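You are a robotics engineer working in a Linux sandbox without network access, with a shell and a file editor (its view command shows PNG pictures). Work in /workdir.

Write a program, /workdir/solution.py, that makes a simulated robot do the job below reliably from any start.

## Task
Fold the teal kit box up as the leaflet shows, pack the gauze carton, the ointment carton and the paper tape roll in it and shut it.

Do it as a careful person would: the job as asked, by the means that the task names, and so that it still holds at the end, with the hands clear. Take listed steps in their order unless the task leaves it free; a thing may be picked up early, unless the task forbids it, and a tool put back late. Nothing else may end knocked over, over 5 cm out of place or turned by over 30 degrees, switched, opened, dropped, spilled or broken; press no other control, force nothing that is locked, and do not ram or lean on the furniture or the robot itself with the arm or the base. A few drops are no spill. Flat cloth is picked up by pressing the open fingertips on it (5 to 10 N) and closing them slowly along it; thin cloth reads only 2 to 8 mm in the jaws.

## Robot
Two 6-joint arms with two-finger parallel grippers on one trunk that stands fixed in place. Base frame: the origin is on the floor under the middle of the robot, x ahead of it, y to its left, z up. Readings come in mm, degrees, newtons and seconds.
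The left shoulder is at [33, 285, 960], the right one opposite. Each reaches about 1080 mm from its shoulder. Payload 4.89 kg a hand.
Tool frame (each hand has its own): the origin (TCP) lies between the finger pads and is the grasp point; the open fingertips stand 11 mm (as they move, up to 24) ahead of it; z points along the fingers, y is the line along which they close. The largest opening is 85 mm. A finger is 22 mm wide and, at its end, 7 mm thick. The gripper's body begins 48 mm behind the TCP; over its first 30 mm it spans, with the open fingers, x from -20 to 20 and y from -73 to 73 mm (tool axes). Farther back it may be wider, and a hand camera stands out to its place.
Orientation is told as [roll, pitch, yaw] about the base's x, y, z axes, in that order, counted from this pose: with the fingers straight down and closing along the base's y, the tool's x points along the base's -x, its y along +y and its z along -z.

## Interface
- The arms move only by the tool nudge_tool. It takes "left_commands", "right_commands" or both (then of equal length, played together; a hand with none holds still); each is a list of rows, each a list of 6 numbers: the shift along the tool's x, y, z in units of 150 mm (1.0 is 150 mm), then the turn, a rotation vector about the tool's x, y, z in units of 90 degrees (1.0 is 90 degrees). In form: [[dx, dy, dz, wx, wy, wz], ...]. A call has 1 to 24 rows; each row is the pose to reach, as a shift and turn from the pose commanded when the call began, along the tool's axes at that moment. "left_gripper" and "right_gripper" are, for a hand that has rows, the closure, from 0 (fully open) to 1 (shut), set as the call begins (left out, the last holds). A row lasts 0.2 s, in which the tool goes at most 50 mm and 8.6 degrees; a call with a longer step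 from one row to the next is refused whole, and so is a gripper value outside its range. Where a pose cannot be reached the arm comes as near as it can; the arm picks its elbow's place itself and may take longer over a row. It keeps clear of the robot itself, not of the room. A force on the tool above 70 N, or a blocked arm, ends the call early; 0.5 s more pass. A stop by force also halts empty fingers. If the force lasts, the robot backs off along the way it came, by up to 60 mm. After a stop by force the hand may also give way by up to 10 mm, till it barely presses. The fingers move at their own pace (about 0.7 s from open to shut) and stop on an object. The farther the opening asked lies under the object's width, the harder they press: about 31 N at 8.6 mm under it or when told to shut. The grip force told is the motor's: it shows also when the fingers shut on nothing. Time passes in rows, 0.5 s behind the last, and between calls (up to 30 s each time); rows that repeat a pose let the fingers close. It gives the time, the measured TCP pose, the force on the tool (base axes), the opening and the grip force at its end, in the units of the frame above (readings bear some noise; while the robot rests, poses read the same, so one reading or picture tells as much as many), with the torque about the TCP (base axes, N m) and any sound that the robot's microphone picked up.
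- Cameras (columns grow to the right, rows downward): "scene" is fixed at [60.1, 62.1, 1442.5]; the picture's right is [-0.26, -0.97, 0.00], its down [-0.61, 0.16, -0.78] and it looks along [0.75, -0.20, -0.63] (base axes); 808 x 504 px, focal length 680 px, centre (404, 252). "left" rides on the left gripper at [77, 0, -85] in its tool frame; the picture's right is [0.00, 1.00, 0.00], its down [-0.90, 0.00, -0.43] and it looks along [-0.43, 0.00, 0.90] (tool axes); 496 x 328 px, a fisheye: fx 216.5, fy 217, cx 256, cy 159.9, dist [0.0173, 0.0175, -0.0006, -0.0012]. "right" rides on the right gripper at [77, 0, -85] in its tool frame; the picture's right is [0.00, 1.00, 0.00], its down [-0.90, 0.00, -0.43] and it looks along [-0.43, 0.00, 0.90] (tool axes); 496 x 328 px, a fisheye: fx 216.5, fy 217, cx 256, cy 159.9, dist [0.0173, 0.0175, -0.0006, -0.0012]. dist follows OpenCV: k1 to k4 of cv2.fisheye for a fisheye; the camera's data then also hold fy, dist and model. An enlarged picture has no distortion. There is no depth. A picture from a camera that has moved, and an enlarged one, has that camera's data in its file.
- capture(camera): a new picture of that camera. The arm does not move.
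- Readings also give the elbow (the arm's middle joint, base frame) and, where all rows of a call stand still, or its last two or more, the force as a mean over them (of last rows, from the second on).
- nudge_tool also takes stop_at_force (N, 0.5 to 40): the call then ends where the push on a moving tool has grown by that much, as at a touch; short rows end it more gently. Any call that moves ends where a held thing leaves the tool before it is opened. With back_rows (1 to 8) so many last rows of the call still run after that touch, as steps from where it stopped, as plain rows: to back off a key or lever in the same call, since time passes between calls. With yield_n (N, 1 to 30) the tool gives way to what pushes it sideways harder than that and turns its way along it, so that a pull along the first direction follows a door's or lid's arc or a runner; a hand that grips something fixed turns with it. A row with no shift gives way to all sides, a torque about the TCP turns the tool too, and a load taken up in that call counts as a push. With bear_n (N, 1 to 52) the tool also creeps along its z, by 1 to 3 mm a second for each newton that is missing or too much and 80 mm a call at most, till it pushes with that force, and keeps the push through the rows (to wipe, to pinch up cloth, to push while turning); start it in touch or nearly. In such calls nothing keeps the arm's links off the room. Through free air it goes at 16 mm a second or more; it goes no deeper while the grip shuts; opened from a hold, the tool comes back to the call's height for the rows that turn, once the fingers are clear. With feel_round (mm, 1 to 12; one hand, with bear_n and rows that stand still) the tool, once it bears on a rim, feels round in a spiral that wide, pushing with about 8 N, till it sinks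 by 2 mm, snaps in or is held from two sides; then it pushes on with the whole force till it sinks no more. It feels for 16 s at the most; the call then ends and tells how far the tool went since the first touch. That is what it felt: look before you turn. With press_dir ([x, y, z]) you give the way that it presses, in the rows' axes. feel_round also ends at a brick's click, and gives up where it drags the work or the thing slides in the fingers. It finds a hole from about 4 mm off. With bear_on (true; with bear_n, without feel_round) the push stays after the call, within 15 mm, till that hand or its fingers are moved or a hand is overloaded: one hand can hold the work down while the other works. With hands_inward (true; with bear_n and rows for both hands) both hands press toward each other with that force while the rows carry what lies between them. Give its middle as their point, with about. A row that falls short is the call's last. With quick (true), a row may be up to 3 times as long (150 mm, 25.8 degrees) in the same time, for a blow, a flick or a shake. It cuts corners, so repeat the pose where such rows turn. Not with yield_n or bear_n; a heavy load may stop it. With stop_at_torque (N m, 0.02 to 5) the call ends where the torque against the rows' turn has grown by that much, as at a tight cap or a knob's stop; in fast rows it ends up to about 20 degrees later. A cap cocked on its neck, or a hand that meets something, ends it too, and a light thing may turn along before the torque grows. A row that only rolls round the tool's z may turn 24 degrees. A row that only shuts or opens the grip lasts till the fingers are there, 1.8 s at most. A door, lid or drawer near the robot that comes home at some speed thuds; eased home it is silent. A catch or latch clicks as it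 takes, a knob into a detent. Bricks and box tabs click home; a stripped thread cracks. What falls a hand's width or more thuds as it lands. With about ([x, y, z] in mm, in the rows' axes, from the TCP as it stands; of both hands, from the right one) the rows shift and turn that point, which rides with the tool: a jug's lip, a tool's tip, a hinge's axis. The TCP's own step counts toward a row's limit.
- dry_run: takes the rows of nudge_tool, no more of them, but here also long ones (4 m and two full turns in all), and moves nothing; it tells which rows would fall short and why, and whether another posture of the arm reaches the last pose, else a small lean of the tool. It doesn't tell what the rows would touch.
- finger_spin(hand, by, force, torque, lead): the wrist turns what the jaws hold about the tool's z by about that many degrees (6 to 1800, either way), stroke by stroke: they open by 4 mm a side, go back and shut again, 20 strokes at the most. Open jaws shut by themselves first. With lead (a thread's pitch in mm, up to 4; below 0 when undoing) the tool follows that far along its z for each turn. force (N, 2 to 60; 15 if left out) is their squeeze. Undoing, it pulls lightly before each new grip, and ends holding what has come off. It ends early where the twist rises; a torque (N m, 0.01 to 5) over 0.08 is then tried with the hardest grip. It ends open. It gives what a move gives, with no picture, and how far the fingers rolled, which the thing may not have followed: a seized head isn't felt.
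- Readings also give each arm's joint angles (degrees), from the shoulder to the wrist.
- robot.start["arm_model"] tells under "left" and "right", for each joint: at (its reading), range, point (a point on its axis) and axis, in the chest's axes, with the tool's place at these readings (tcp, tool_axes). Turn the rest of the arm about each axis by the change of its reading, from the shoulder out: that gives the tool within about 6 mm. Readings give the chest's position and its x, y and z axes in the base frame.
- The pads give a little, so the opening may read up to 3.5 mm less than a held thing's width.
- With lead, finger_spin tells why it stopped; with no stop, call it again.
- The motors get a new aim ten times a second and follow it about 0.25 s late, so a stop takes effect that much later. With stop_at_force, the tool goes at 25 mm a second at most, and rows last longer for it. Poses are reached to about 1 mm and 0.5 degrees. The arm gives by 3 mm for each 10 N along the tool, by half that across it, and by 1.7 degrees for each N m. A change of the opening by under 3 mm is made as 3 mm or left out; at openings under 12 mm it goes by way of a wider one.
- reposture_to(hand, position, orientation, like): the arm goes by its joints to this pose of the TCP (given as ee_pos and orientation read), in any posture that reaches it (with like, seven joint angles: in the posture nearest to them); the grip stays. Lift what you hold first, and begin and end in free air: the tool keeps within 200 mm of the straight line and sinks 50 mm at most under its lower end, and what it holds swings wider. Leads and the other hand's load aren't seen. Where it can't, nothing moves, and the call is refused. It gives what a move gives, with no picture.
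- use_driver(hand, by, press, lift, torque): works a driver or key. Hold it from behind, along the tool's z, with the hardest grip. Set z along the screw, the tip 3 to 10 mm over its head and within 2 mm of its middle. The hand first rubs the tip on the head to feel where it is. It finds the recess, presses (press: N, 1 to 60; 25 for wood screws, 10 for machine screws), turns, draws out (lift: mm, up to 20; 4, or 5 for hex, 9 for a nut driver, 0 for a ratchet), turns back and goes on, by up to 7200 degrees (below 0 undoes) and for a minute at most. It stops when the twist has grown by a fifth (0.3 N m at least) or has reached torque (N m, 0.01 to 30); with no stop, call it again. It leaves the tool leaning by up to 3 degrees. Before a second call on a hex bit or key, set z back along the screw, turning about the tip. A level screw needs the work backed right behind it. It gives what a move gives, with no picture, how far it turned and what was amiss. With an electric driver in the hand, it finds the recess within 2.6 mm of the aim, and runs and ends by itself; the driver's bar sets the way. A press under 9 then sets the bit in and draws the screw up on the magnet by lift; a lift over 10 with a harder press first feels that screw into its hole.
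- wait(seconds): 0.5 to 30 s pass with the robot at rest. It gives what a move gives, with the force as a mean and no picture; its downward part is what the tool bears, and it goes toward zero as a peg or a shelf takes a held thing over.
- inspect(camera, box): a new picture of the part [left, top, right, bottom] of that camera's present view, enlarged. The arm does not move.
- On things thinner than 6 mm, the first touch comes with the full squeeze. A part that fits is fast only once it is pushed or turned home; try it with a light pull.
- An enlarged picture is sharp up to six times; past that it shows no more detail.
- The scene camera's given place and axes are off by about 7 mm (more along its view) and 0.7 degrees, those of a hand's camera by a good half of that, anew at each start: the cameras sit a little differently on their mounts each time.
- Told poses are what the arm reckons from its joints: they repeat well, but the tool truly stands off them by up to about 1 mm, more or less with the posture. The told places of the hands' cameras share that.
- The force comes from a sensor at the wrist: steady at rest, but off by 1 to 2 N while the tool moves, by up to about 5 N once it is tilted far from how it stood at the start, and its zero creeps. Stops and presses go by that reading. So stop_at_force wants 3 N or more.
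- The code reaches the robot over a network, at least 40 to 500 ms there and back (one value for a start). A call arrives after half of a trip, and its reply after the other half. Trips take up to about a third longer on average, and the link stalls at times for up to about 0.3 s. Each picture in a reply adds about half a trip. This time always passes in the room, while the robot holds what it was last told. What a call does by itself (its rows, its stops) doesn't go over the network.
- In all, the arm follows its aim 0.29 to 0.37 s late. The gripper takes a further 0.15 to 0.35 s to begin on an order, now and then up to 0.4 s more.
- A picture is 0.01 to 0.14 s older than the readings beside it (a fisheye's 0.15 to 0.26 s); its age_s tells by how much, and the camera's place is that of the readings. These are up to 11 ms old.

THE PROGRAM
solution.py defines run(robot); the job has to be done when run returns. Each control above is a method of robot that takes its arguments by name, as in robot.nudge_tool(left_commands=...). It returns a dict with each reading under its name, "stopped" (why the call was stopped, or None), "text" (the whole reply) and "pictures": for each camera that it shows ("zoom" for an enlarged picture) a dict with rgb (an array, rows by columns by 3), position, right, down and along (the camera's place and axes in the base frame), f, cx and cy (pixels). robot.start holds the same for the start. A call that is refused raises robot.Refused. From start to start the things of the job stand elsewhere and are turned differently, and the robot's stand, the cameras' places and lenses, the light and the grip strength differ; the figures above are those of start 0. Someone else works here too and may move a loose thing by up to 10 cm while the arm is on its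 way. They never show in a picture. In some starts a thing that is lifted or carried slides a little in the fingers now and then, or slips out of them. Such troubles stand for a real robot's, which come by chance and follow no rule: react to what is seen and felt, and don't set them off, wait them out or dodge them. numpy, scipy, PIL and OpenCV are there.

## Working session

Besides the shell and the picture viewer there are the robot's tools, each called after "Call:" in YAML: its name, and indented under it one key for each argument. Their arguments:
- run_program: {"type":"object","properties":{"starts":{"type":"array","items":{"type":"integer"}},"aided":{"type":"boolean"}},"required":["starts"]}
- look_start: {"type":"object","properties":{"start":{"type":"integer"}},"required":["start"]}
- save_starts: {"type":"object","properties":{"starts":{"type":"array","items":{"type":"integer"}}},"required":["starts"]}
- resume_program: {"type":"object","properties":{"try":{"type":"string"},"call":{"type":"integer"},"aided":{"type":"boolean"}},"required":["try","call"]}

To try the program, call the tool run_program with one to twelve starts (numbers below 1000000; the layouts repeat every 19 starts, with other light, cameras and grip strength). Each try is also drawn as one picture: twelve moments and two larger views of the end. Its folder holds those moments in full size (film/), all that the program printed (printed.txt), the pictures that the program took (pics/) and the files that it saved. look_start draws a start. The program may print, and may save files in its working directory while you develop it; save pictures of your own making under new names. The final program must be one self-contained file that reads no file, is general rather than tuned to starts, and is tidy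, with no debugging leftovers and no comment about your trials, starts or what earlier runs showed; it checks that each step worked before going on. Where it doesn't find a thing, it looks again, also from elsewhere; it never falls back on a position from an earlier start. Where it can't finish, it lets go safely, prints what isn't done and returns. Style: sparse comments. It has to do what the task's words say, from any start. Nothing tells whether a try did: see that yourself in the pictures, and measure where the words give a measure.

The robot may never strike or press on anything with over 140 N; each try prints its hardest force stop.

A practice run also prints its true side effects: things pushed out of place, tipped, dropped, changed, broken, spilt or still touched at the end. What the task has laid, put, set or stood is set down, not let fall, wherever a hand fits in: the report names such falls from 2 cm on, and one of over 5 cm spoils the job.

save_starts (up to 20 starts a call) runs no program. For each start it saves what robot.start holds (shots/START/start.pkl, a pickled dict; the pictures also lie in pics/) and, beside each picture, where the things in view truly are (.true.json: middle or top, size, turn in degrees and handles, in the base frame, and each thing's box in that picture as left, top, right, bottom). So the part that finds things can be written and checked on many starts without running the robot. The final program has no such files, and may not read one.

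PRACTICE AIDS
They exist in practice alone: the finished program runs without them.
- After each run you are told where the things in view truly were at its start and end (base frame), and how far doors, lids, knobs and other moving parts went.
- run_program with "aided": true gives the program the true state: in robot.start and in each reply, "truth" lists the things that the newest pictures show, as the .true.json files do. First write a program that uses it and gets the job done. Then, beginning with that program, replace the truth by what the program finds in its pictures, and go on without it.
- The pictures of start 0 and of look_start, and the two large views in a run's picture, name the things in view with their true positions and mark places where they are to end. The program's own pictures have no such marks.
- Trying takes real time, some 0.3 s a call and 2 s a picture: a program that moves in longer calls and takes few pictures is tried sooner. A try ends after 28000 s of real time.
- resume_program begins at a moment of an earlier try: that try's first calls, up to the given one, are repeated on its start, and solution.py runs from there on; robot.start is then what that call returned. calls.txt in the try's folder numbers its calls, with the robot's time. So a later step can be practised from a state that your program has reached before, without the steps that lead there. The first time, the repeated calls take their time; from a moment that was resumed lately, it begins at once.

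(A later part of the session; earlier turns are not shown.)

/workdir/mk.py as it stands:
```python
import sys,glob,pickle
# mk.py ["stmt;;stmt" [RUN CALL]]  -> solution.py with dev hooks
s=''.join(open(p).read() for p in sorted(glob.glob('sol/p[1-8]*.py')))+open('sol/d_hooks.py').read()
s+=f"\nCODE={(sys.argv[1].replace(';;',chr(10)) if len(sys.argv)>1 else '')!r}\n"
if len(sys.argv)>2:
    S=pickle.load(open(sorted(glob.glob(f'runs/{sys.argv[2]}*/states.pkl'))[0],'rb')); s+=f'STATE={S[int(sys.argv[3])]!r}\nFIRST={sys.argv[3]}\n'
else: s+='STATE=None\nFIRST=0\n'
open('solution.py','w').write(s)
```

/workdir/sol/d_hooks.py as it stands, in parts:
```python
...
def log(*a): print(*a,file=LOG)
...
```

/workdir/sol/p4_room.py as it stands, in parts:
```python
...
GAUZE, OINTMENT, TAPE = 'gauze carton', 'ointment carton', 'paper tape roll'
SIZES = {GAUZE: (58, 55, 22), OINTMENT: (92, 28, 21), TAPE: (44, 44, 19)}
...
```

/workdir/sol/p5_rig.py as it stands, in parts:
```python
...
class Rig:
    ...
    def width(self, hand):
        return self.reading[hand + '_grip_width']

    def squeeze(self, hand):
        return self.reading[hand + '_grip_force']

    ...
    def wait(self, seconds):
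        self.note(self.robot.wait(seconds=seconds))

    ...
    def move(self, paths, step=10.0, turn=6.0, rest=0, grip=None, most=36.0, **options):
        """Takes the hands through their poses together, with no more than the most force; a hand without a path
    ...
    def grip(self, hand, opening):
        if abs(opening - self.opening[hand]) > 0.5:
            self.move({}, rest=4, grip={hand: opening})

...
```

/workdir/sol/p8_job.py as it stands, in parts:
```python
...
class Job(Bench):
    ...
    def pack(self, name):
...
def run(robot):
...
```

Call:
run_program:
  starts: [35,36,41,52,39,40]
  aided: true

```text
start 35: the program ran to its end; ended at 1328 s after 594 calls; force stops 0; side effects: none; picture: runs/053_start35/film.png
truly, at the start (base frame, mm): teal kit box middle [644.0, -225.0, 741.0], turned -161.0 degrees; gauze carton middle [892.0, -552.0, 751.0], turned 22.0 degrees; teal kit box inside top [645.0, -227.0, 743.0], turned -161.0 degrees; ointment carton middle [983.0, -436.0, 750.0], turned 161.0 degrees; paper tape roll middle [522.0, 52.0, 749.0], turned 157.0 degrees; teal kit box right back ear middle [566.0, -355.0, 741.0], turned to 0.0 degrees (shut 90.0, open 0.0); teal kit box right lid wing middle [607.0, -443.0, 741.0], turned to 0.0 degrees (shut 90.0, open 0.0); teal kit box inner wall middle [595.0, -81.0, 741.0], turned to -0.0 degrees (shut 90.0, open 0.0); teal kit box wall top middle [603.0, -106.0, 741.0], turned to -0.0 degrees (shut 90.0, open 0.0); teal kit box right side middle [535.0, -263.0, 741.0], turned to 0.0 degrees (shut 90.0, open 0.0); teal kit box front wall middle [612.0, -132.0, 741.0], turned to -0.0 degrees (shut 90.0, open 0.0); teal kit box right front ear middle [502.0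, -168.0, 741.0], turned to -0.0 degrees (shut 90.0, open 0.0); teal kit box back wall middle [676.0, -318.0, 741.0], turned to -0.0 degrees (shut 90.0, open 0.0); teal kit box left front ear middle [721.0, -93.0, 741.0], turned to -0.0 degrees (shut 90.0, open 0.0); teal kit box lid middle [706.0, -406.0, 741.0], turned to -0.0 degrees (shut 90.0, open 0.0); teal kit box lid flap middle [735.0, -490.0, 741.0], turned to 0.0 degrees (shut 90.0, open 0.0)
truly, at the end (base frame, mm): teal kit box middle [623.0, -247.0, 741.0], turned -138.0 degrees; gauze carton middle [632.0, -211.0, 754.0], turned 132.0 degrees; teal kit box inside top [624.0, -248.0, 743.0], turned -138.0 degrees; ointment carton middle [659.0, -273.0, 753.0], turned -138.0 degrees; paper tape roll middle [591.0, -262.0, 752.0], turned 175.0 degrees; teal kit box right lid wing middle [562.0, -307.0, 771.0], turned to 96.0 degrees (shut 90.0, open 0.0); teal kit box right side middle [555.0, -308.0, 766.0], turned to 90.2 degrees (shut 90.0, open 0.0)
truly, parts that move: teal kit box right back ear turns from 90 (shut) to 0 (open) degrees: 0 at the start, -48.6 to 154.2 on the way, 90.3 at the end; teal kit box right lid wing turns from 90 (shut) to 0 (open) degrees: 0 at the start, 0 to 160.7 on the way, 96 at the end; teal kit box inner wall turns from 90 (shut) to 0 (open) degrees: -0 at the start, -0 to 108.8 on the way, 95.2 at the end; teal kit box wall top turns from 90 (shut) to 0 (open) degrees: -0 at the start, -0 to 98.6 on the way, 83.9 at the end; teal kit box right side turns from 90 (shut) to 0 (open) degrees: 0 at the start, 0 to 151.7 on the way, 90.2 at the end; teal kit box front wall turns from 90 (shut) to 0 (open) degrees: -0 at the start, -0 to 90.6 on the way, 89.4 at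 the end; teal kit box right front ear turns from 90 (shut) to 0 (open) degrees: -0 at the start, -48.6 to 153.3 on the way, 89.6 at the end; teal kit box back wall turns from 90 (shut) to 0 (open) degrees: -0 at the start, -0 to 90.6 on the way, 87.5 at the end
The box is folded, packed and shut.

start 36: the program ran to its end; ended at 1356 s after 609 calls; force stops 0; side effects: none; picture: runs/053_start36/film.png
truly, at the start (base frame, mm): teal kit box middle [722.0, -195.0, 741.0], turned -123.0 degrees; gauze carton middle [1120.0, -386.0, 751.0], turned -177.0 degrees; teal kit box inside top [723.0, -196.0, 743.0], turned -123.0 degrees; ointment carton middle [955.0, -519.0, 750.0], turned 169.0 degrees; paper tape roll middle [620.0, 247.0, 749.0], turned 79.0 degrees; teal kit box left front ear middle [702.0, -43.0, 741.0], turned to -0.0 degrees (shut 90.0, open 0.0); teal kit box inner wall middle [594.0, -111.0, 741.0], turned to 0.0 degrees (shut 90.0, open 0.0); teal kit box right front ear middle [575.0, -236.0, 741.0], turned to -0.0 degrees (shut 90.0, open 0.0); teal kit box right side middle [658.0, -291.0, 741.0], turned to 0.0 degrees (shut 90.0, open 0.0); teal kit box wall top middle [617.0, -126.0, 741.0], turned to -0.0 degrees (shut 90.0, open 0.0); teal kit box front wall middle [640.0, -141.0, 741.0], turned to -0.0 degrees (shut 90.0, open 0.0); teal kit box right back ear middle [740.0, -345.0, 741.0], turned to 0.0 degrees (shut 90.0, open 0.0); teal kit box left side middle [786.0, -98.0, 741.0], turned to 0.0 degrees (shut 90.0, open 0.0); leaflet middle [929.0, 42.0, 873.0], turned -48.0 degrees
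truly, at the end (base frame, mm): teal kit box middle [634.0, -116.0, 741.0], turned -140.0 degrees; gauze carton middle [644.0, -84.0, 754.0], turned -48.0 degrees; teal kit box inside top [635.0, -117.0, 743.0], turned -140.0 degrees
truly, parts that move: teal kit box left front ear turns from 90 (shut) to 0 (open) degrees: -0 at the start, -46.3 to 155.1 on the way, 89.6 at the end; teal kit box inner wall turns from 90 (shut) to 0 (open) degrees: 0 at the start, -0.1 to 109.1 on the way, 94.4 at the end; teal kit box right front ear turns from 90 (shut) to 0 (open) degrees: -0 at the start, -45.3 to 155.1 on the way, 89.6 at the end; teal kit box right side turns from 90 (shut) to 0 (open) degrees: 0 at the start, 0 to 150.8 on the way, 90.3 at the end; teal kit box wall top turns from 90 (shut) to 0 (open) degrees: -0 at the start, -0 to 98.5 on the way, 84.7 at the end; teal kit box front wall turns from 90 (shut) to 0 (open) degrees: -0 at the start, -0 to 90.7 on the way, 89.4 at the end; teal kit box right back ear turns from 90 (shut) to 0 (open) degrees: 0 at the start, -45.2 to 154 on the way, 90.5 at the end; teal kit box left side turns from 90 (shut) to 0 (open) degrees: 0 at the start, 0 to 151.1 on the way, 90.3 at the end
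The box is folded, packed and shut.

start 41: the program ran to its end; ended at 1425 s after 555 calls; force stops 0; side effects: none; picture: runs/053_start41/film.png
truly, at the start (base frame, mm): teal kit box middle [751.0, -277.0, 741.0], turned 50.0 degrees; gauze carton middle [889.0, -529.0, 751.0], turned -103.0 degrees; teal kit box inside top [750.0, -276.0, 743.0], turned 50.0 degrees; ointment carton middle [1030.0, -400.0, 750.0], turned -166.0 degrees; paper tape roll middle [512.0, 142.0, 749.0], turned -93.0 degrees; teal kit box lid flap middle [535.0, -99.0, 741.0], turned to 0.0 degrees (shut 90.0, open 0.0); teal kit box left side middle [677.0, -366.0, 741.0], turned to 0.0 degrees (shut 90.0, open 0.0); teal kit box right lid wing middle [668.0, -72.0, 741.0], turned to 0.0 degrees (shut 90.0, open 0.0); teal kit box left front ear middle [754.0, -430.0, 741.0], turned to -0.0 degrees (shut 90.0, open 0.0); teal kit box left back ear middle [602.0, -304.0, 741.0], turned to 0.0 degrees (shut 90.0, open 0.0); teal kit box lid middle [604.0, -155.0, 741.0], turned to 0.0 degrees (shut 90.0, open 0.0); leaflet middle [862.0, -47.0, 873.0], turned -42.0 degrees; teal kit box right back ear middle [749.0, -126.0, 741.0], turned to 0.0 degrees (shut 90.0, open 0.0); teal kit box left lid wing middle [534.0, -235.0, 741.0], turned to 0.0 degrees (shut 90.0, open 0.0); teal kit box back wall middle [675.0, -215.0, 741.0], turned to -0.0 degrees (shut 90.0, open 0.0); teal kit box front wall middle [827.0, -340.0, 741.0], turned to -0.0 degrees (shut 90.0, open 0.0)
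truly, at the end (base frame, mm): teal kit box middle [626.0, -245.0, 741.0], turned -140.0 degrees; gauze carton middle [633.0, -211.0, 754.0], turned -48.0 degrees; teal kit box inside top [627.0, -246.0, 743.0], turned -140.0 degrees; ointment carton middle [659.0, -275.0, 753.0], turned -139.0 degrees; paper tape roll middle [591.0, -264.0, 752.0], turned 98.0 degrees; teal kit box right lid wing middle [563.0, -303.0, 774.0], turned to 95.7 degrees (shut 90.0, open 0.0); teal kit box right side middle [556.0, -304.0, 766.0], turned to 89.3 degrees (shut 90.0, open 0.0)
truly, parts that move: teal kit box lid flap turns from 90 (shut) to 0 (open) degrees: 0 at the start, 0 to 110.8 on the way, 88.4 at the end; teal kit box left side turns from 90 (shut) to 0 (open) degrees: 0 at the start, 0 to 150.1 on the way, 90.1 at the end; teal kit box right lid wing turns from 90 (shut) to 0 (open) degrees: 0 at the start, 0 to 160 on the way, 95.7 at the end; teal kit box left front ear turns from 90 (shut) to 0 (open) degrees: -0 at the start, -42.6 to 159.9 on the way, 89.6 at the end; teal kit box left back ear turns from 90 (shut) to 0 (open) degrees: 0 at the start, -42.6 to 154.3 on the way, 90.3 at the end; teal kit box lid turns from 90 (shut) to 0 (open) degrees: 0 at the start, -2.6 to 90.9 on the way, 90.9 at the end; teal kit box right back ear turns from 90 (shut) to 0 (open) degrees: 0 at the start, -25.3 to 157.5 on the way, 90.2 at the end; teal kit box left lid wing turns from 90 (shut) to 0 (open) degrees: 0 at the start, 0 to 161.1 on the way, 96.3 at the end
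The box is folded, packed and shut.

start 52: the program ran to its end; ended at 1105 s after 511 calls; force stops 0; side effects: none; picture: runs/053_start52/film.png
truly, at the start (base frame, mm): teal kit box middle [616.0, 319.0, 741.0], turned -107.0 degrees; gauze carton middle [959.0, 199.0, 751.0], turned -76.0 degrees; teal kit box inside top [618.0, 319.0, 743.0], turned -107.0 degrees; ointment carton middle [1077.0, 202.0, 750.0], turned -30.0 degrees; paper tape roll middle [368.0, 319.0, 749.0], turned -57.0 degrees; teal kit box left front ear middle [555.0, 459.0, 741.0], turned to -0.0 degrees (shut 90.0, open 0.0); teal kit box inner wall middle [470.0, 365.0, 741.0], turned to 0.0 degrees (shut 90.0, open 0.0); teal kit box wall top middle [496.0, 357.0, 741.0], turned to -0.0 degrees (shut 90.0, open 0.0); teal kit box right side middle [582.0, 209.0, 741.0], turned to 0.0 degrees (shut 90.0, open 0.0); teal kit box front wall middle [522.0, 348.0, 741.0], turned to -0.0 degrees (shut 90.0, open 0.0); teal kit box right back ear middle [675.0, 180.0, 741.0], turned to 0.0 degrees (shut 90.0, open 0.0); teal kit box left side middle [650.0, 430.0, 741.0], turned to 0.0 degrees (shut 90.0, open 0.0); teal kit box right front ear middle [486.0, 239.0, 741.0], turned to -0.0 degrees (shut 90.0, open 0.0); teal kit box right lid wing middle [770.0, 161.0, 741.0], turned to 0.0 degrees (shut 90.0, open 0.0); leaflet middle [735.0, 595.0, 873.0], turned 1.0 degrees; teal kit box left back ear middle [744.0, 400.0, 741.0], turned to 0.0 degrees (shut 90.0, open 0.0)
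truly, at the end (base frame, mm): teal kit box middle [569.0, 270.0, 741.0], turned -96.0 degrees; gauze carton middle [551.0, 301.0, 754.0], turned -6.0 degrees; teal kit box inside top [570.0, 270.0, 743.0], turned -96.0 degrees; ointment carton middle [620.0, 273.0, 753.0], turned 85.0 degrees; paper tape roll middle [549.0, 239.0, 752.0], turned 38.0 degrees; teal kit box wall top middle [498.0, 277.0, 790.0], turned to 81.5 degrees (shut 90.0, open 0.0); teal kit box lid flap middle [506.0, 276.0, 770.0], turned to 87.1 degrees (shut 90.0, open 0.0); teal kit box front wall middle [495.0, 277.0, 766.0], turned to 89.5 degrees (shut 90.0, open 0.0); teal kit box inner wall middle [502.0, 277.0, 767.0], turned to 97.6 degrees (shut 90.0, open 0.0); teal kit box left lid wing middle [581.0, 355.0, 771.0], turned to 95.1 degrees (shut 90.0, open 0.0); teal kit box lid middle [576.0, 270.0, 789.0], turned to 92.5 degrees (shut 90.0, open 0.0); teal kit box left side middle [577.0, 362.0, 766.0], turned to 89.2 degrees (shut 90.0, open 0.0)
truly, parts that move: teal kit box left front ear turns from 90 (shut) to 0 (open) degrees: -0 at the start, -22.3 to 157.3 on the way, 89.6 at the end; teal kit box inner wall turns from 90 (shut) to 0 (open) degrees: 0 at the start, 0 to 109 on the way, 97.6 at the end; teal kit box wall top turns from 90 (shut) to 0 (open) degrees: -0 at the start, -0 to 96.5 on the way, 81.5 at the end; teal kit box right side turns from 90 (shut) to 0 (open) degrees: 0 at the start, 0 to 150.3 on the way, 89.9 at the end; teal kit box front wall turns from 90 (shut) to 0 (open) degrees: -0 at the start, -0 to 90.9 on the way, 89.5 at the end; teal kit box right back ear turns from 90 (shut) to 0 (open) degrees: 0 at the start, -43.3 to 155 on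 the way, 91.5 at the end; teal kit box left side turns from 90 (shut) to 0 (open) degrees: 0 at the start, 0 to 144 on the way, 89.2 at the end; teal kit box right front ear turns from 90 (shut) to 0 (open) degrees: -0 at the start, -43.3 to 157.9 on the way, 89.6 at the end
The box is folded, packed and shut.

start 39: the program ran to its end; ended at 1451 s after 571 calls; force stops 0; side effects: w gauze broken; picture: runs/053_start39/film.png
truly, at the start (base frame, mm): teal kit box middle [726.0, -142.0, 741.0], turned 52.0 degrees; gauze carton middle [911.0, -460.0, 751.0], turned 143.0 degrees; teal kit box inside top [725.0, -141.0, 743.0], turned 52.0 degrees; ointment carton middle [1048.0, -430.0, 750.0], turned -166.0 degrees; paper tape roll middle [417.0, 70.0, 749.0], turned 71.0 degrees; teal kit box lid flap middle [507.0, 32.0, 741.0], turned to 0.0 degrees (shut 90.0, open 0.0); teal kit box right lid wing middle [639.0, 61.0, 741.0], turned to 0.0 degrees (shut 90.0, open 0.0); teal kit box lid middle [576.0, -23.0, 741.0], turned to 0.0 degrees (shut 90.0, open 0.0); teal kit box right back ear middle [721.0, 9.0, 741.0], turned to 0.0 degrees (shut 90.0, open 0.0); teal kit box back wall middle [649.0, -81.0, 741.0], turned to -0.0 degrees (shut 90.0, open 0.0); teal kit box left lid wing middle [509.0, -104.0, 741.0], turned to 0.0 degrees (shut 90.0, open 0.0); teal kit box left front ear middle [733.0, -294.0, 741.0], turned to -0.0 degrees (shut 90.0, open 0.0); teal kit box left side middle [655.0, -232.0, 741.0], turned to 0.0 degrees (shut 90.0, open 0.0); teal kit box left back ear middle [578.0, -172.0, 741.0], turned to 0.0 degrees (shut 90.0, open 0.0); teal kit box right side middle [798.0, -51.0, 741.0], turned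 to 0.0 degrees (shut 90.0, open 0.0); teal kit box front wall middle [803.0, -203.0, 741.0], turned to -0.0 degrees (shut 90.0, open 0.0)
truly, at the end (base frame, mm): teal kit box middle [603.0, -80.0, 741.0], turned -139.0 degrees; gauze carton middle [613.0, -46.0, 754.0], turned 41.0 degrees; teal kit box inside top [605.0, -81.0, 743.0], turned -139.0 degrees; ointment carton middle [640.0, -106.0, 753.0], turned -139.0 degrees; paper tape roll middle [568.0, -99.0, 752.0], turned -97.0 degrees
truly, parts that move: teal kit box lid flap turns from 90 (shut) to 0 (open) degrees: 0 at the start, 0 to 109.2 on the way, 88.2 at the end; teal kit box right lid wing turns from 90 (shut) to 0 (open) degrees: 0 at the start, 0 to 159.8 on the way, 95.5 at the end; teal kit box lid turns from 90 (shut) to 0 (open) degrees: 0 at the start, -2.6 to 91.2 on the way, 91.2 at the end; teal kit box right back ear turns from 90 (shut) to 0 (open) degrees: 0 at the start, -27.9 to 158.1 on the way, 90 at the end; teal kit box back wall turns from 90 (shut) to 0 (open) degrees: -0 at the start, -0.4 to 90.6 on the way, 87.3 at the end; teal kit box left lid wing turns from 90 (shut) to 0 (open) degrees: 0 at the start, 0 to 165.2 on the way, 98.8 at the end; teal kit box left front ear turns from 90 (shut) to 0 (open) degrees: -0 at the start, -46.9 to 157 on the way, 89.6 at the end; teal kit box left side turns from 90 (shut) to 0 (open) degrees: 0 at the start, 0 to 151.2 on the way, 90.5 at the end
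The box is folded, packed and shut.

start 40: the program ran to its end; ended at 1335 s after 580 calls; force stops 0; side effects: none; picture: runs/053_start40/film.png
truly, at the start (base frame, mm): teal kit box middle [619.0, 316.0, 741.0], turned -83.0 degrees; gauze carton middle [994.0, 304.0, 751.0], turned 133.0 degrees; teal kit box inside top [621.0, 316.0, 743.0], turned -83.0 degrees; ointment carton middle [920.0, 549.0, 750.0], turned -51.0 degrees; paper tape roll middle [391.0, 340.0, 749.0], turned 145.0 degrees; teal kit box right front ear middle [534.0, 189.0, 741.0], turned to -0.0 degrees (shut 90.0, open 0.0); teal kit box left front ear middle [505.0, 418.0, 741.0], turned to -0.0 degrees (shut 90.0, open 0.0); teal kit box right side middle [633.0, 201.0, 741.0], turned to 0.0 degrees (shut 90.0, open 0.0); leaflet middle [640.0, 646.0, 873.0], turned 1.0 degrees; teal kit box left side middle [604.0, 431.0, 741.0], turned to 0.0 degrees (shut 90.0, open 0.0); teal kit box inner wall middle [468.0, 297.0, 741.0], turned to 0.0 degrees (shut 90.0, open 0.0); teal kit box wall top middle [494.0, 300.0, 741.0], turned to -0.0 degrees (shut 90.0, open 0.0); teal kit box right back ear middle [730.0, 214.0, 741.0], turned to 0.0 degrees (shut 90.0, open 0.0); teal kit box front wall middle [521.0, 303.0, 741.0], turned to -0.0 degrees (shut 90.0, open 0.0); teal kit box left back ear middle [701.0, 443.0, 741.0], turned to 0.0 degrees (shut 90.0, open 0.0); teal kit box right lid wing middle [825.0, 236.0, 741.0], turned to 0.0 degrees (shut 90.0, open 0.0)
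truly, at the end (base frame, mm): teal kit box middle [580.0, 322.0, 741.0], turned -94.0 degrees; gauze carton middle [566.0, 355.0, 754.0], turned 176.0 degrees; teal kit box inside top [582.0, 322.0, 743.0], turned -94.0 degrees; ointment carton middle [630.0, 311.0, 753.0], turned -94.0 degrees; paper tape roll middle [561.0, 293.0, 752.0], turned 81.0 degrees; teal kit box wall top middle [509.0, 328.0, 790.0], turned to 82.3 degrees (shut 90.0, open 0.0); teal kit box lid flap middle [517.0, 327.0, 769.0], turned to 87.2 degrees (shut 90.0, open 0.0); teal kit box front wall middle [506.0, 328.0, 766.0], turned to 89.4 degrees (shut 90.0, open 0.0); teal kit box inner wall middle [513.0, 327.0, 767.0], turned to 96.8 degrees (shut 90.0, open 0.0); teal kit box lid middle [587.0, 322.0, 789.0], turned to 92.5 degrees (shut 90.0, open 0.0); teal kit box left lid wing middle [590.0, 407.0, 771.0], turned to 94.4 degrees (shut 90.0, open 0.0); teal kit box right front ear middle [504.0, 265.0, 766.0], turned to 89.6 degrees (shut 90.0, open 0.0); teal kit box left side middle [587.0, 414.0, 766.0], turned to 89.2 degrees (shut 90.0, open 0.0)
truly, parts that move: teal kit box right front ear turns from 90 (shut) to 0 (open) degrees: -0 at the start, -40.2 to 156.4 on the way, 89.6 at the end; teal kit box left front ear turns from 90 (shut) to 0 (open) degrees: -0 at the start, -20.4 to 160.1 on the way, 89.6 at the end; teal kit box right side turns from 90 (shut) to 0 (open) degrees: 0 at the start, 0 to 149.5 on the way, 89.5 at the end; teal kit box left side turns from 90 (shut) to 0 (open) degrees: 0 at the start, 0 to 143.4 on the way, 89.2 at the end; teal kit box inner wall turns from 90 (shut) to 0 (open) degrees: 0 at the start, -0.1 to 109.7 on the way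, 96.8 at the end; teal kit box wall top turns from 90 (shut) to 0 (open) degrees: -0 at the start, -0 to 96.5 on the way, 82.3 at the end; teal kit box right back ear turns from 90 (shut) to 0 (open) degrees: 0 at the start, -40.2 to 153.2 on the way, 91.4 at the end; teal kit box front wall turns from 90 (shut) to 0 (open) degrees: -0 at the start, -0 to 90.9 on the way, 89.4 at the end
The box is folded, packed and shut.
```

```bash
cd /workdir && python lg.py 053 1500; grep -H "holds" runs/05[13]*/log.txt | awk '{print $1,$3,$4,$5,$6}' | sed 's/runs\///; s/\/log.txt://' | awk '{a[$1]=a[$1]" | "$3" "$4" "$5} END{for(k in a)print k,a[k]}' | sort; grep -n -A14 "shift_item gauze" runs/053_start39/log.txt | cut -c1-150
```

```text
== 053_start35
plan_stations -17,-237,-39 d 1.0 drag drag drag drag drag fside 160 88(87) nside 157 90(90) ffe 156 91(90) nfe 156 93(91) fbe 156 94(93) nbe 156 90(92) front 90 
    REACH 232 right hand : row 7 (row 7: the arm would meet the robot's body; short by 6.0 mm and 0.0 degrees) gap 94 -19,-20 own 267 69
    REACH 233 right hand : row 2 (row 2: the arm would meet the robot's body; short by 6.0 mm and 0.0 degrees) gap 93 -19,-20 own 267 68
    TROUBLE 233 Failed the right hand did not get to its place in fold move _settled settle
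    REACH 234 right hand : row 20 (row 20: the arm would meet the robot's body; short by 3.0 mm and 0.0 degrees) gap 90 -19,-19 own 267 65
    REACH 235 right hand : row 1 (row 1: the arm would meet the robot's body; short by 6.0 mm and 0.0 degrees) gap 90 -19,-19 own 267 64
    TROUBLE 235 Failed the right hand did not get to its place in draw_back move _settled settle
    238 see -50,-11,-0.7 err [1.2 0. ] 0.1 0.49/265 sd0.6 front=-0(12) top=20(0)
    254 see1 -50,-13,-0.7 err [-0.4  1.5] 0.2 0.93/861 sd0.2 front=13(12)
    front 90 45(44) top 97 53(51) roll_over 41(49) 91(90) click carry back 90 36(36) lay_lid_flat 3(3) carry fwing 172 4(4) lay_lid_flat nwing 169 5(5) lay_lid_flat flap 112 6(5) lay_lid_flat carry gauze ointment tape roll shut 87(88) push_in 92(93) let_go # 594 end {'front': 89, 'top': 84, 'inner': 95, 'back': 88, 'lid': 93, 'flap': 87, 'ns': 90, 'nfe': 90, 'nbe': 90, 'nw': 96, 'fs': 89, 'ffe': 90, 'fbe': 93, 'fw': 97}
== 053_start36
plan_stations -164 d 1.0 drag drag fside 160 90(90) nside 157 89(90) ffe 156 92(92) nfe 156 94(92) fbe 156 92(92) nbe 156 92(92) front 90 44(44) drag top 97 49(51) roll_over 42(50) 89(90) 83(78) click back 90 36(36) lay_lid_flat 3(3) fwing 172 5(4) lay_lid_flat nwing 169 6(5) lay_lid_flat flap 112 7(6) lay_lid_flat gauze gauze 
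    388 see -43,-155,0.6 err [ 2.2 -3. ] 0.0 0.76/436 sd0.3
    gauze draw_ngauze 
    415 see -43,-155,0.6 err [  39.2 -106. ] -1.0 0.00/505 sd30.0
    428 see1 -91,-256,1.4 err [ 1.  -0.2] -0.2 0.90/994 sd0.2
    TROUBLE 428 Failed the box has moved in persist pack shift_item confirm
    448 see -92,-253,1.2 err [ 3.9 -1.5] -0.4 0.93/581 sd0.3
    gauze carry gauze ointment tape roll shut 87(88) push_in 94(94) let_go # 609 end {'front': 89, 'top': 85, 'inner': 94, 'back': 88, 'lid': 94, 'flap': 86, 'ns': 90, 'nfe': 90, 'nbe': 90, 'nw': 96, 'fs': 90, 'ffe': 90, 'fbe': 90, 'fw': 100}
== 053_start39
plan_stations 68,-86 d -1.0 gauze drag drag fside 160 87(87) nside 157 90(90) ffe 156 93(92) drag nfe 156 96(93) fbe 156 94(94) nbe 156 91(91) front 90 45(45) top 97 51(51) roll_over 44(50) 88(90) 83(78) click carry 
    318 see -50,70,-0.2 err [3.  0.5] 0.0 0.94/340 sd0.3
    back 90 36(36) lay_lid_flat 5(4) carry fwing 172 7(6) lay_lid_flat nwing 169 8(6) lay_lid_flat flap 112 8(7) lay_lid_flat carry gauze ointment tape roll shut 87(87) push_in 
    569 see -127,-85,-4.1 err [3.  1.2] 0.2 0.89/148 sd0.6 lid=92(91)
    let_go # 571 end {'front': 89, 'top': 84, 'inner': 95, 'back': 87, 'lid': 91, 'flap': 88, 'ns': 89, 'nfe': 90, 'nbe': 90, 'nw': 96, 'fs': 90, 'ffe': 90, 'fbe': 91, 'fw': 99}
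== 053_start40
plan_stations -41,-239,-85 d 1.0 tape roll drag fside 160 85(85) drag nside 157 88(89) ffe 156 94(95) drag nfe 156 95(93) fbe 156 95(94) nbe 156 93(91) front 90 44(44) top 97 50(51) roll_over 54(31) 90(90) 83(75) click back 90 36(36) lay_lid_flat 3(3) carry fwing 172 5(5) lay_lid_flat carry nwing 169 5(6) lay_lid_flat flap 112 6(6) lay_lid_flat carry gauze ointment tape roll shut 87(88) push_in 91(92) let_go # 580 end {'front': 89, 'top': 82, 'inner': 97, 'back': 88, 'lid': 92, 'flap': 87, 'ns': 90, 'nfe': 90, 'nbe': 91, 'nw': 94, 'fs': 89, 'ffe': 90, 'fbe': 94, 'fw': 94}
== 053_start41
plan_stations -110,-286,-66 d -1.0 drag drag drag fside 160 85(86) nside 157 89(89) ffe 156 92(92) nfe 156 97(95) drag fbe 156 94(94) nbe 156 92(92) front 90 45(45) top 97 53(51) roll_over 25(49) 86(90) click carry back 90 36(36) lay_lid_flat 4(4) carry fwing 172 5(5) lay_lid_flat nwing 169 6(6) lay_lid_flat flap 112 6(6) lay_lid_flat carry gauze ointment tape roll shut 86(87) push_in 93(91) let_go # 555 end {'front': 89, 'top': 84, 'inner': 95, 'back': 87, 'lid': 91, 'flap': 88, 'ns': 89, 'nfe': 90, 'nbe': 90, 'nw': 96, 'fs': 90, 'ffe': 90, 'fbe': 90, 'fw': 96}
== 053_start52
plan_stations -73,-95 d 1.0 drag drag drag fside 160 86(86) drag nside 157 90(89) ffe 156 94(93) nfe 156 96(94) fbe 156 86(81) nbe 156 86(81) 94(92) front 90 86(81) 43(42) top 97 86(81) 51(51) roll_over 38(29) 90(90) 83(75) click back 90 35(36) lay_lid_flat 5(3) carry fwing 172 6(5) lay_lid_flat carry nwing 169 7(6) lay_lid_flat flap 112 7(6) lay_lid_flat gauze ointment tape roll shut 89(88) push_in 93(92) let_go # 511 end {'front': 90, 'top': 82, 'inner': 98, 'back': 88, 'lid': 92, 'flap': 87, 'ns': 90, 'nfe': 90, 'nbe': 92, 'nw': 95, 'fs': 89, 'ffe': 90, 'fbe': 92, 'fw': 95}
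051_start25  | 38.5 44.0 25.7 | 38.5 44.0 26.4 | 42.5 42.4 0.0
051_start30  | 52.5 58.3 15.9 | 52.5 58.3 15.9 | 22.5 27.6 13.9 | 22.5 27.6 13.4 | 38.5 42.5 16.6 | 38.5 42.5 17.0
051_start32  | 49.5 53.6 18.6 | 49.5 53.6 18.8 | 22.5 27.2 23.6 | 22.5 27.2 23.4 | 38.5 42.8 19.5 | 38.5 42.8 19.6
051_start34  | 38.5 42.9 17.8 | 38.5 42.9 17.8 | 49.5 54.0 15.4 | 49.5 54.0 15.1 | 22.5 27.7 15.7 | 22.5 27.7 15.6 | 38.5 42.9 16.1 | 38.5 42.9 16.1
051_start37  | 38.5 43.5 19.0 | 38.5 43.5 19.5 | 49.5 54.5 13.3 | 49.5 54.5 13.6 | 22.5 27.5 16.0 | 22.5 27.5 15.2 | 38.5 43.5 19.0 | 38.5 43.5 18.8
053_start35  | 49.5 54.3 16.9 | 49.5 54.0 16.4 | 22.5 27.7 17.1 | 22.5 27.7 17.6 | 38.5 43.7 18.2 | 38.5 43.7 18.2
053_start36  | 49.5 54.1 18.4 | 49.5 54.1 18.1 | 49.5 54.1 16.3 | 49.5 54.4 16.5 | 49.5 54.4 16.7 | 49.5 54.1 18.7 | 49.5 54.1 18.9 | 22.5 27.5 18.1 | 22.5 27.5 18.2 | 38.5 43.2 19.8 | 38.5 43.2 20.1
053_start39  | 49.5 53.5 21.4 | 49.5 53.5 21.1 | 49.5 52.7 17.6 | 49.5 52.7 17.6 | 22.5 27.3 24.5 | 22.5 27.3 24.1 | 38.5 43.3 25.7 | 38.5 43.3 25.0
053_start40  | 38.5 43.7 18.1 | 38.5 43.7 18.6 | 49.5 54.1 14.9 | 49.5 54.1 14.8 | 15.5 15.6 0.0 | 22.5 27.6 17.9 | 22.5 27.6 18.0 | 38.5 43.7 18.6 | 38.5 43.7 18.4
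053_start41  | 49.5 54.8 10.7 | 49.5 54.8 10.2 | 22.5 27.6 10.6 | 22.5 27.6 10.7 | 38.5 44.0 20.5 | 38.5 44.0 21.2
053_start52  | 49.5 54.0 14.6 | 49.5 54.0 14.3 | 22.5 27.6 15.5 | 22.5 27.6 15.1 | 38.5 42.8 17.3 | 38.5 42.8 17.9
9:#33 shift_item gauze carton
10-   plan r turn 0 lean 0 [0, 0, 0, 0] [-380, -238, 0, 30]
11- 37 gauze box 134,-344,-1 err [2.2 0.5] 0 z751
12-   holds 42 49.5 53.5 21.4
13-   holds 46 49.5 53.5 21.1
14- 53 see -168,45,6.4 err [1.1 0.8] -0.4 0.88/391 sd0.2
15- 56 gauze box -245,257,-24 err [ 1.4 -0.1] 1 z751
16-#56 drag
17-   plan r[0,-40,3,0,0,0] l[0,232,3,0,0,0]
18- 63 see -167,45,6.5 err [0.7 0.7] -0.3 0.96/423 sd0.2
19- 70 see -77,66,3.2 err [ 0.2 -0. ] 0.4 0.95/397 sd0.2
20-#70 drag
21-   plan r[0,-40,3,0,0,0] l[0,232,3,0,0,0]
22- 75 see -77,66,3.2 err [0.1 0. ] 0.4 0.94/434 sd0.1
23- 83 see -49,69,0.6 err [0.7 0.5] -0.2 0.95/427 sd0.2
--
105:#445 shift_item gauze carton
106-   plan r turn 0 lean 0 [0, 0, 0, 180] [-30, -20, 3, 270]
107-   SHORT 448 right 4 0 q [ 36.9  63.4   0.   32.2  96.1  89.9 -39.1] want [ 36.9  64.1  31.4  95.5  90.  -39.1]
108- 452 gauze box -337,-152,29 err [0.9 0.4] 0 z751
109-   456 heard: crack
110-   holds 457 49.5 52.7 17.6
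111- 461 see -46,-85,0.4 err [ 0.9 -0.2] 0.6 0.89/292 sd0.4
112-   holds 462 49.5 52.7 17.6
113- 469 see -46,-85,0.4 err [ 0.8 -0.2] 0.6 0.89/311 sd0.4
114- 472 gauze box -31,-21,-90 err [-0.5  2.3] 0 z754
115-#472 shift_item ointment carton
116-   plan r turn 0 lean 30 [0, 0, 0, 180] [-8, 44, 3, 0]
117- 479 ointm box -139,561,-32 err [-0.9  0.8] 0 z750
118-   holds 484 22.5 27.3 24.5
119- 489 see -46,-85,0.2 err [1.3 0.4] 0.4 0.90/468 sd0.2
```

```bash
cd /workdir; grep -H "holds\|crack" runs/04[0-9]*/log.txt runs/050*/log.txt | awk '{print $1,$3,$4,$5,$6}' | sed 's/runs\///; s/\/log.txt://' | awk '{a[$1]=a[$1]" | "$3" "$4" "$5} END{for(k in a)print k,a[k]}' | sort; grep -l crack runs/*/log.txt; grep -H "grip " runs/04[89]*/log.txt runs/050*/log.txt | cut -c1-100 | head -40; grep -n -A12 "def take" sol_bak046/p8_job.py
```

```text
050_start0  | 0 51.7 24.4 | 0 25.2 25.7 | 0 42.8 31.0
runs/053_start39/log.txt
334:    def take(self, hand, grasp, down, up):
335-        rig = self.rig
336-        rig.move({hand: down[:2]}, step=15, rest=1)
337-        if rig.move({hand: down[2]}, step=5, stop_at_force=6):
338-            raise Slipped('the fingers met something on their way down')
339-        for opening in (grasp.width + 6, *np.arange(grasp.width - 2.5, grasp.width - 14, -3.5)):
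340-            rig.grip(hand, opening)
341-            if rig.holds(hand) and opening < grasp.width:
342-                break
343-        rig.load[hand] = grasp.load
344-        rig.move({hand: up}, step=10, rest=2)
345-        if not rig.holds(hand):
346-            raise Slipped('the fingers are empty')
```

```bash
cd /workdir && cat > /tmp/code.txt <<'E'
def probe(hand,grasp,down,up,j=j,robot=robot):
    rig=j.rig
    rig.move({hand: down[:2]}, step=15, rest=1); rig.move({hand: down[2]}, step=5, stop_at_force=6)
    out=[]
    for d in (0.5,1,1.5,2,2.5,3,3.5,4,5,6,7,9,12):
        rig.grip(hand,grasp.width+6); rig.heard=''; rig.grip(hand,grasp.width-d); a=(rig.width(hand),rig.squeeze(hand)); rig.wait(1)
        out.append(f"{d}:{a[0]}/{a[1]:.0f}>{rig.squeeze(hand):.0f}"+('CRACK' if 'crack' in rig.heard else ''))
    log('PROBE',grasp.name,grasp.width,*out)
    rig.grip(hand,grasp.width+10); rig.move({hand: up}, step=10, rest=2); rig.trail=[]
    raise ZeroDivisionError
j.take=probe
for n in SIZES:
    try: j.pack(n)
    except ZeroDivisionError: pass
E
grep -n "shift_item" runs/053_start41/log.txt runs/053_start39/log.txt; python mk.py "$(cat /tmp/code.txt)" 053_start39 445
```

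```text
runs/053_start41/log.txt:99:#429 shift_item gauze carton
runs/053_start41/log.txt:107:#456 shift_item ointment carton
runs/053_start41/log.txt:115:#482 shift_item paper tape roll
runs/053_start39/log.txt:9:#33 shift_item gauze carton
runs/053_start39/log.txt:105:#445 shift_item gauze carton
runs/053_start39/log.txt:115:#472 shift_item ointment carton
runs/053_start39/log.txt:123:#500 shift_item paper tape roll
```

Call:
resume_program:
  try: "053_start39"
  call: 445

```text
start 39: the program ran to its end; ended at 1530 s after 152 calls; force stops 0; side effects: w gauze broken; w salve broken; picture: runs/054_start39/film.png
truly, at the start (base frame, mm): teal kit box middle [726.0, -142.0, 741.0], turned 52.0 degrees; gauze carton middle [911.0, -460.0, 751.0], turned 143.0 degrees; teal kit box inside top [725.0, -141.0, 743.0], turned 52.0 degrees; ointment carton middle [1048.0, -430.0, 750.0], turned -166.0 degrees; paper tape roll middle [417.0, 70.0, 749.0], turned 71.0 degrees; teal kit box lid flap middle [507.0, 32.0, 741.0], turned to 0.0 degrees (shut 90.0, open 0.0); teal kit box right lid wing middle [639.0, 61.0, 741.0], turned to 0.0 degrees (shut 90.0, open 0.0); teal kit box lid middle [576.0, -23.0, 741.0], turned to 0.0 degrees (shut 90.0, open 0.0); teal kit box right back ear middle [721.0, 9.0, 741.0], turned to 0.0 degrees (shut 90.0, open 0.0); teal kit box back wall middle [649.0, -81.0, 741.0], turned to -0.0 degrees (shut 90.0, open 0.0); teal kit box left lid wing middle [509.0, -104.0, 741.0], turned to 0.0 degrees (shut 90.0, open 0.0); teal kit box left front ear middle [733.0, -294.0, 741.0], turned to -0.0 degrees (shut 90.0, open 0.0); teal kit box left side middle [655.0, -232.0, 741.0], turned to 0.0 degrees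 (shut 90.0, open 0.0); teal kit box left back ear middle [578.0, -172.0, 741.0], turned to 0.0 degrees (shut 90.0, open 0.0); teal kit box right side middle [798.0, -51.0, 741.0], turned to 0.0 degrees (shut 90.0, open 0.0); teal kit box front wall middle [803.0, -203.0, 741.0], turned to -0.0 degrees (shut 90.0, open 0.0)
truly, at the end (base frame, mm): teal kit box middle [548.0, -136.0, 741.0], turned -135.0 degrees; gauze carton middle [676.0, 211.0, 751.0], turned -15.0 degrees; teal kit box inside top [550.0, -137.0, 743.0], turned -135.0 degrees; ointment carton middle [1048.0, -428.0, 750.0], turned -167.0 degrees; paper tape roll middle [417.0, 70.0, 749.0], turned 72.0 degrees; teal kit box wall top middle [498.0, -86.0, 790.0], turned to 84.0 degrees (shut 90.0, open 0.0); teal kit box front wall middle [495.0, -83.0, 766.0], turned to 89.4 degrees (shut 90.0, open 0.0); teal kit box inner wall middle [501.0, -88.0, 767.0], turned to 95.1 degrees (shut 90.0, open 0.0); teal kit box right front ear middle [454.0, -131.0, 766.0], turned to 89.6 degrees (shut 90.0, open 0.0); teal kit box left side middle [612.0, -70.0, 766.0], turned to 90.5 degrees (shut 90.0, open 0.0); teal kit box right side middle [484.0, -201.0, 766.0], turned to 88.9 degrees (shut 90.0, open 0.0); teal kit box left back ear middle [644.0, -139.0, 765.0], turned to 91.2 degrees (shut 90.0, open 0.0); teal kit box lid flap middle [738.0, -322.0, 782.0], turned to 64.0 degrees (shut 90.0, open 0.0); teal kit box right back ear middle [552.0, -230.0, 766.0], turned to 94.0 degrees (shut 90.0, open 0.0); teal kit box back wall middle [618.0, -204.0, 744.0], turned to 7.0 degrees (shut 90.0, open 0.0); teal kit box left lid wing middle [744.0, -210.0, 774.0], turned to 98.9 degrees (shut 90.0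, open 0.0)
truly, parts that move: teal kit box lid flap turns from 90 (shut) to 0 (open) degrees: 0 at the start, 0 to 109.2 on the way, 64 at the end; teal kit box right lid wing turns from 90 (shut) to 0 (open) degrees: 0 at the start, 0 to 159.8 on the way, 95.6 at the end; teal kit box lid turns from 90 (shut) to 0 (open) degrees: 0 at the start, -2.6 to 0.1 on the way, -0.4 at the end; teal kit box right back ear turns from 90 (shut) to 0 (open) degrees: 0 at the start, -27.9 to 158.1 on the way, 94 at the end; teal kit box back wall turns from 90 (shut) to 0 (open) degrees: -0 at the start, -0.4 to 90.6 on the way, 7 at the end; teal kit box left lid wing turns from 90 (shut) to 0 (open) degrees: 0 at the start, 0 to 165.2 on the way, 98.9 at the end; teal kit box left front ear turns from 90 (shut) to 0 (open) degrees: -0 at the start, -46.9 to 157 on the way, 89.6 at the end; teal kit box left side turns from 90 (shut) to 0 (open) degrees: 0 at the start, 0 to 151.2 on the way, 90.5 at the end
```

```bash
cd /workdir && grep PROBE runs/054_start39/log.txt; python mk.py "$(cat /tmp/code.txt)" 053_start41 429
```

```text
PROBE gauze carton 55 0.5:55.2/0>0 1:54.8/2>2 1.5:54.8/3>4 2:52.7/0>0CRACK 2.5:52.7/0>0 3:51.7/0>0 3.5:51.7/0>0 4:51.7/2>2 5:50.0/0>0 6:49.1/0>0 7:48.7/3>2 9:48.3/9>9 12:47.7/25>25
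PROBE ointment carton 28 0.5:27.9/1>1 1:27.9/3>3 1.5:26.5/0>0 2:26.5/0>0 2.5:26.0/3>3 3:26.0/4>4 3.5:27.9/0>1 4:25.2/3>4 5:24.8/7>7 6:24.8/15>15 7:24.8/23>23 9:24.4/34>33 12:23.9/41>40CRACK
PROBE paper tape roll 44 0.5:43.3/0>0 1:43.3/0>0 1.5:43.3/3>3 2:43.3/4>4 2.5:43.3/21>21 3:43.3/17>16 3.5:43.3/17>16 4:43.3/21>21 5:43.3/24>24 6:43.3/26>26 7:43.3/34>34 9:43.3/43>43 12:43.3/44>44
```

Call:
resume_program:
  try: "053_start41"
  call: 429

```text
start 41: the program ran to its end; ended at 1501 s after 147 calls; force stops 0; side effects: none; picture: runs/055_start41/film.png
truly, at the start (base frame, mm): teal kit box middle [751.0, -277.0, 741.0], turned 50.0 degrees; gauze carton middle [889.0, -529.0, 751.0], turned -103.0 degrees; teal kit box inside top [750.0, -276.0, 743.0], turned 50.0 degrees; ointment carton middle [1030.0, -400.0, 750.0], turned -166.0 degrees; paper tape roll middle [512.0, 142.0, 749.0], turned -93.0 degrees; teal kit box lid flap middle [535.0, -99.0, 741.0], turned to 0.0 degrees (shut 90.0, open 0.0); teal kit box left side middle [677.0, -366.0, 741.0], turned to 0.0 degrees (shut 90.0, open 0.0); teal kit box right lid wing middle [668.0, -72.0, 741.0], turned to 0.0 degrees (shut 90.0, open 0.0); teal kit box left front ear middle [754.0, -430.0, 741.0], turned to -0.0 degrees (shut 90.0, open 0.0); teal kit box left back ear middle [602.0, -304.0, 741.0], turned to 0.0 degrees (shut 90.0, open 0.0); teal kit box lid middle [604.0, -155.0, 741.0], turned to 0.0 degrees (shut 90.0, open 0.0); leaflet middle [862.0, -47.0, 873.0], turned -42.0 degrees; teal kit box right back ear middle [749.0, -126.0, 741.0], turned to 0.0 degrees (shut 90.0, open 0.0); teal kit box left lid wing middle [534.0, -235.0, 741.0], turned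 to 0.0 degrees (shut 90.0, open 0.0); teal kit box back wall middle [675.0, -215.0, 741.0], turned to -0.0 degrees (shut 90.0, open 0.0); teal kit box front wall middle [827.0, -340.0, 741.0], turned to -0.0 degrees (shut 90.0, open 0.0)
truly, at the end (base frame, mm): teal kit box middle [572.0, -300.0, 741.0], turned -135.0 degrees; gauze carton middle [888.0, -528.0, 751.0], turned -104.0 degrees; teal kit box inside top [573.0, -301.0, 743.0], turned -135.0 degrees; ointment carton middle [1030.0, -400.0, 750.0], turned -166.0 degrees; paper tape roll middle [512.0, 141.0, 749.0], turned -93.0 degrees; teal kit box left lid wing middle [767.0, -376.0, 772.0], turned to 96.4 degrees (shut 90.0, open 0.0); teal kit box lid flap middle [759.0, -488.0, 780.0], turned to 65.0 degrees (shut 90.0, open 0.0); teal kit box lid middle [706.0, -435.0, 754.0], turned to -0.7 degrees (shut 90.0, open 0.0); teal kit box left back ear middle [667.0, -304.0, 765.0], turned to 91.9 degrees (shut 90.0, open 0.0); leaflet middle [862.0, -47.0, 873.0], turned -42.0 degrees; teal kit box wall top middle [522.0, -249.0, 790.0], turned to 84.3 degrees (shut 90.0, open 0.0); teal kit box front wall middle [519.0, -247.0, 766.0], turned to 89.4 degrees (shut 90.0, open 0.0); teal kit box right lid wing middle [647.0, -496.0, 772.0], turned to 95.7 degrees (shut 90.0, open 0.0); teal kit box back wall middle [641.0, -369.0, 744.0], turned to 6.5 degrees (shut 90.0, open 0.0); teal kit box left side middle [637.0, -235.0, 766.0], turned to 90.1 degrees (shut 90.0, open 0.0)
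truly, parts that move: teal kit box lid flap turns from 90 (shut) to 0 (open) degrees: 0 at the start, 0 to 110.8 on the way, 65 at the end; teal kit box left side turns from 90 (shut) to 0 (open) degrees: 0 at the start, 0 to 150.1 on the way, 90.1 at the end; teal kit box right lid wing turns from 90 (shut) to 0 (open) degrees: 0 at the start, 0 to 160 on the way, 95.7 at the end; teal kit box left front ear turns from 90 (shut) to 0 (open) degrees: -0 at the start, -42.6 to 159.9 on the way, 89.6 at the end; teal kit box left back ear turns from 90 (shut) to 0 (open) degrees: 0 at the start, -42.6 to 154.3 on the way, 91.9 at the end; teal kit box lid turns from 90 (shut) to 0 (open) degrees: 0 at the start, -2.6 to 0 on the way, -0.7 at the end; teal kit box right back ear turns from 90 (shut) to 0 (open) degrees: 0 at the start, -25.3 to 157.5 on the way, 93.6 at the end; teal kit box left lid wing turns from 90 (shut) to 0 (open) degrees: 0 at the start, 0 to 161.1 on the way, 96.4 at the end
```

```bash
cd /workdir && grep PROBE runs/055_start41/log.txt
```

```text
PROBE gauze carton 55 0.5:54.8/0>0 1:54.8/2>2 1.5:54.8/2>2 2:54.8/3>2 2.5:54.8/4>4 3:54.8/4>4 3.5:54.4/6>6 4:54.4/6>6 5:54.4/8>9 6:54.4/11>11 7:54.0/13>12 9:54.0/17>17 12:53.6/21>21
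PROBE ointment carton 28 0.5:28.0/1>1 1:28.0/1>2 1.5:28.0/2>2 2:28.0/4>4 2.5:27.6/4>4 3:27.6/4>4 3.5:27.6/6>6 4:27.6/8>8 5:27.6/10>10 6:27.6/13>12 7:27.6/12>13 9:27.2/21>21 12:27.2/22>22
PROBE paper tape roll 44 0.5:44.0/1>0 1:44.0/2>2 1.5:44.0/2>2 2:44.0/4>4 2.5:44.0/4>4 3:44.0/6>7 3.5:44.0/7>7 4:44.0/6>6 5:44.0/21>20 6:44.0/21>21 7:44.0/21>21 9:44.0/18>18 12:44.0/22>22
```

```bash
cd /workdir && cat > /tmp/mkprobe.py <<'E'
import sys,subprocess
seqs=sys.argv[1]
code=f'''
def probe(hand,grasp,down,up,j=j,robot=robot):
    rig=j.rig
    rig.move({{hand: down[:2]}}, step=15, rest=1); rig.move({{hand: down[2]}}, step=5, stop_at_force=6)
    for seq in {seqs}:
        out=[]
        for d in seq:
            rig.heard=''; rig.grip(hand,grasp.width-d); a=(rig.width(hand),rig.squeeze(hand))
            if d>-1: rig.wait(1); out.append(f"{{d}}:{{a[0]}}/{{a[1]:.0f}}>{{rig.width(hand)}}/{{rig.squeeze(hand):.0f}}"+('CRACK' if 'crack' in rig.heard else ''))
            else: out.append(str(d))
        log('PROBE',grasp.name[:5],*out)
    rig.grip(hand,grasp.width+10); rig.move({{hand: up}}, step=10, rest=2); rig.trail=[]
    raise ZeroDivisionError
j.take=probe
for n in (GAUZE,OINTMENT):
    try: j.pack(n)
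    except ZeroDivisionError: pass
'''
subprocess.run(['python','mk.py',code,*sys.argv[2:]])
E
python /tmp/mkprobe.py "[(-6,1)]*3+[(-6,0,3)]*3+[(-6,-1,2)]*2+[(-6,1)]+[(-6,4)]*3+[(-6,1),(-6,2),(-6,1),(-6,0.5)]" 053_start39 445
```

```text
(no output)
```

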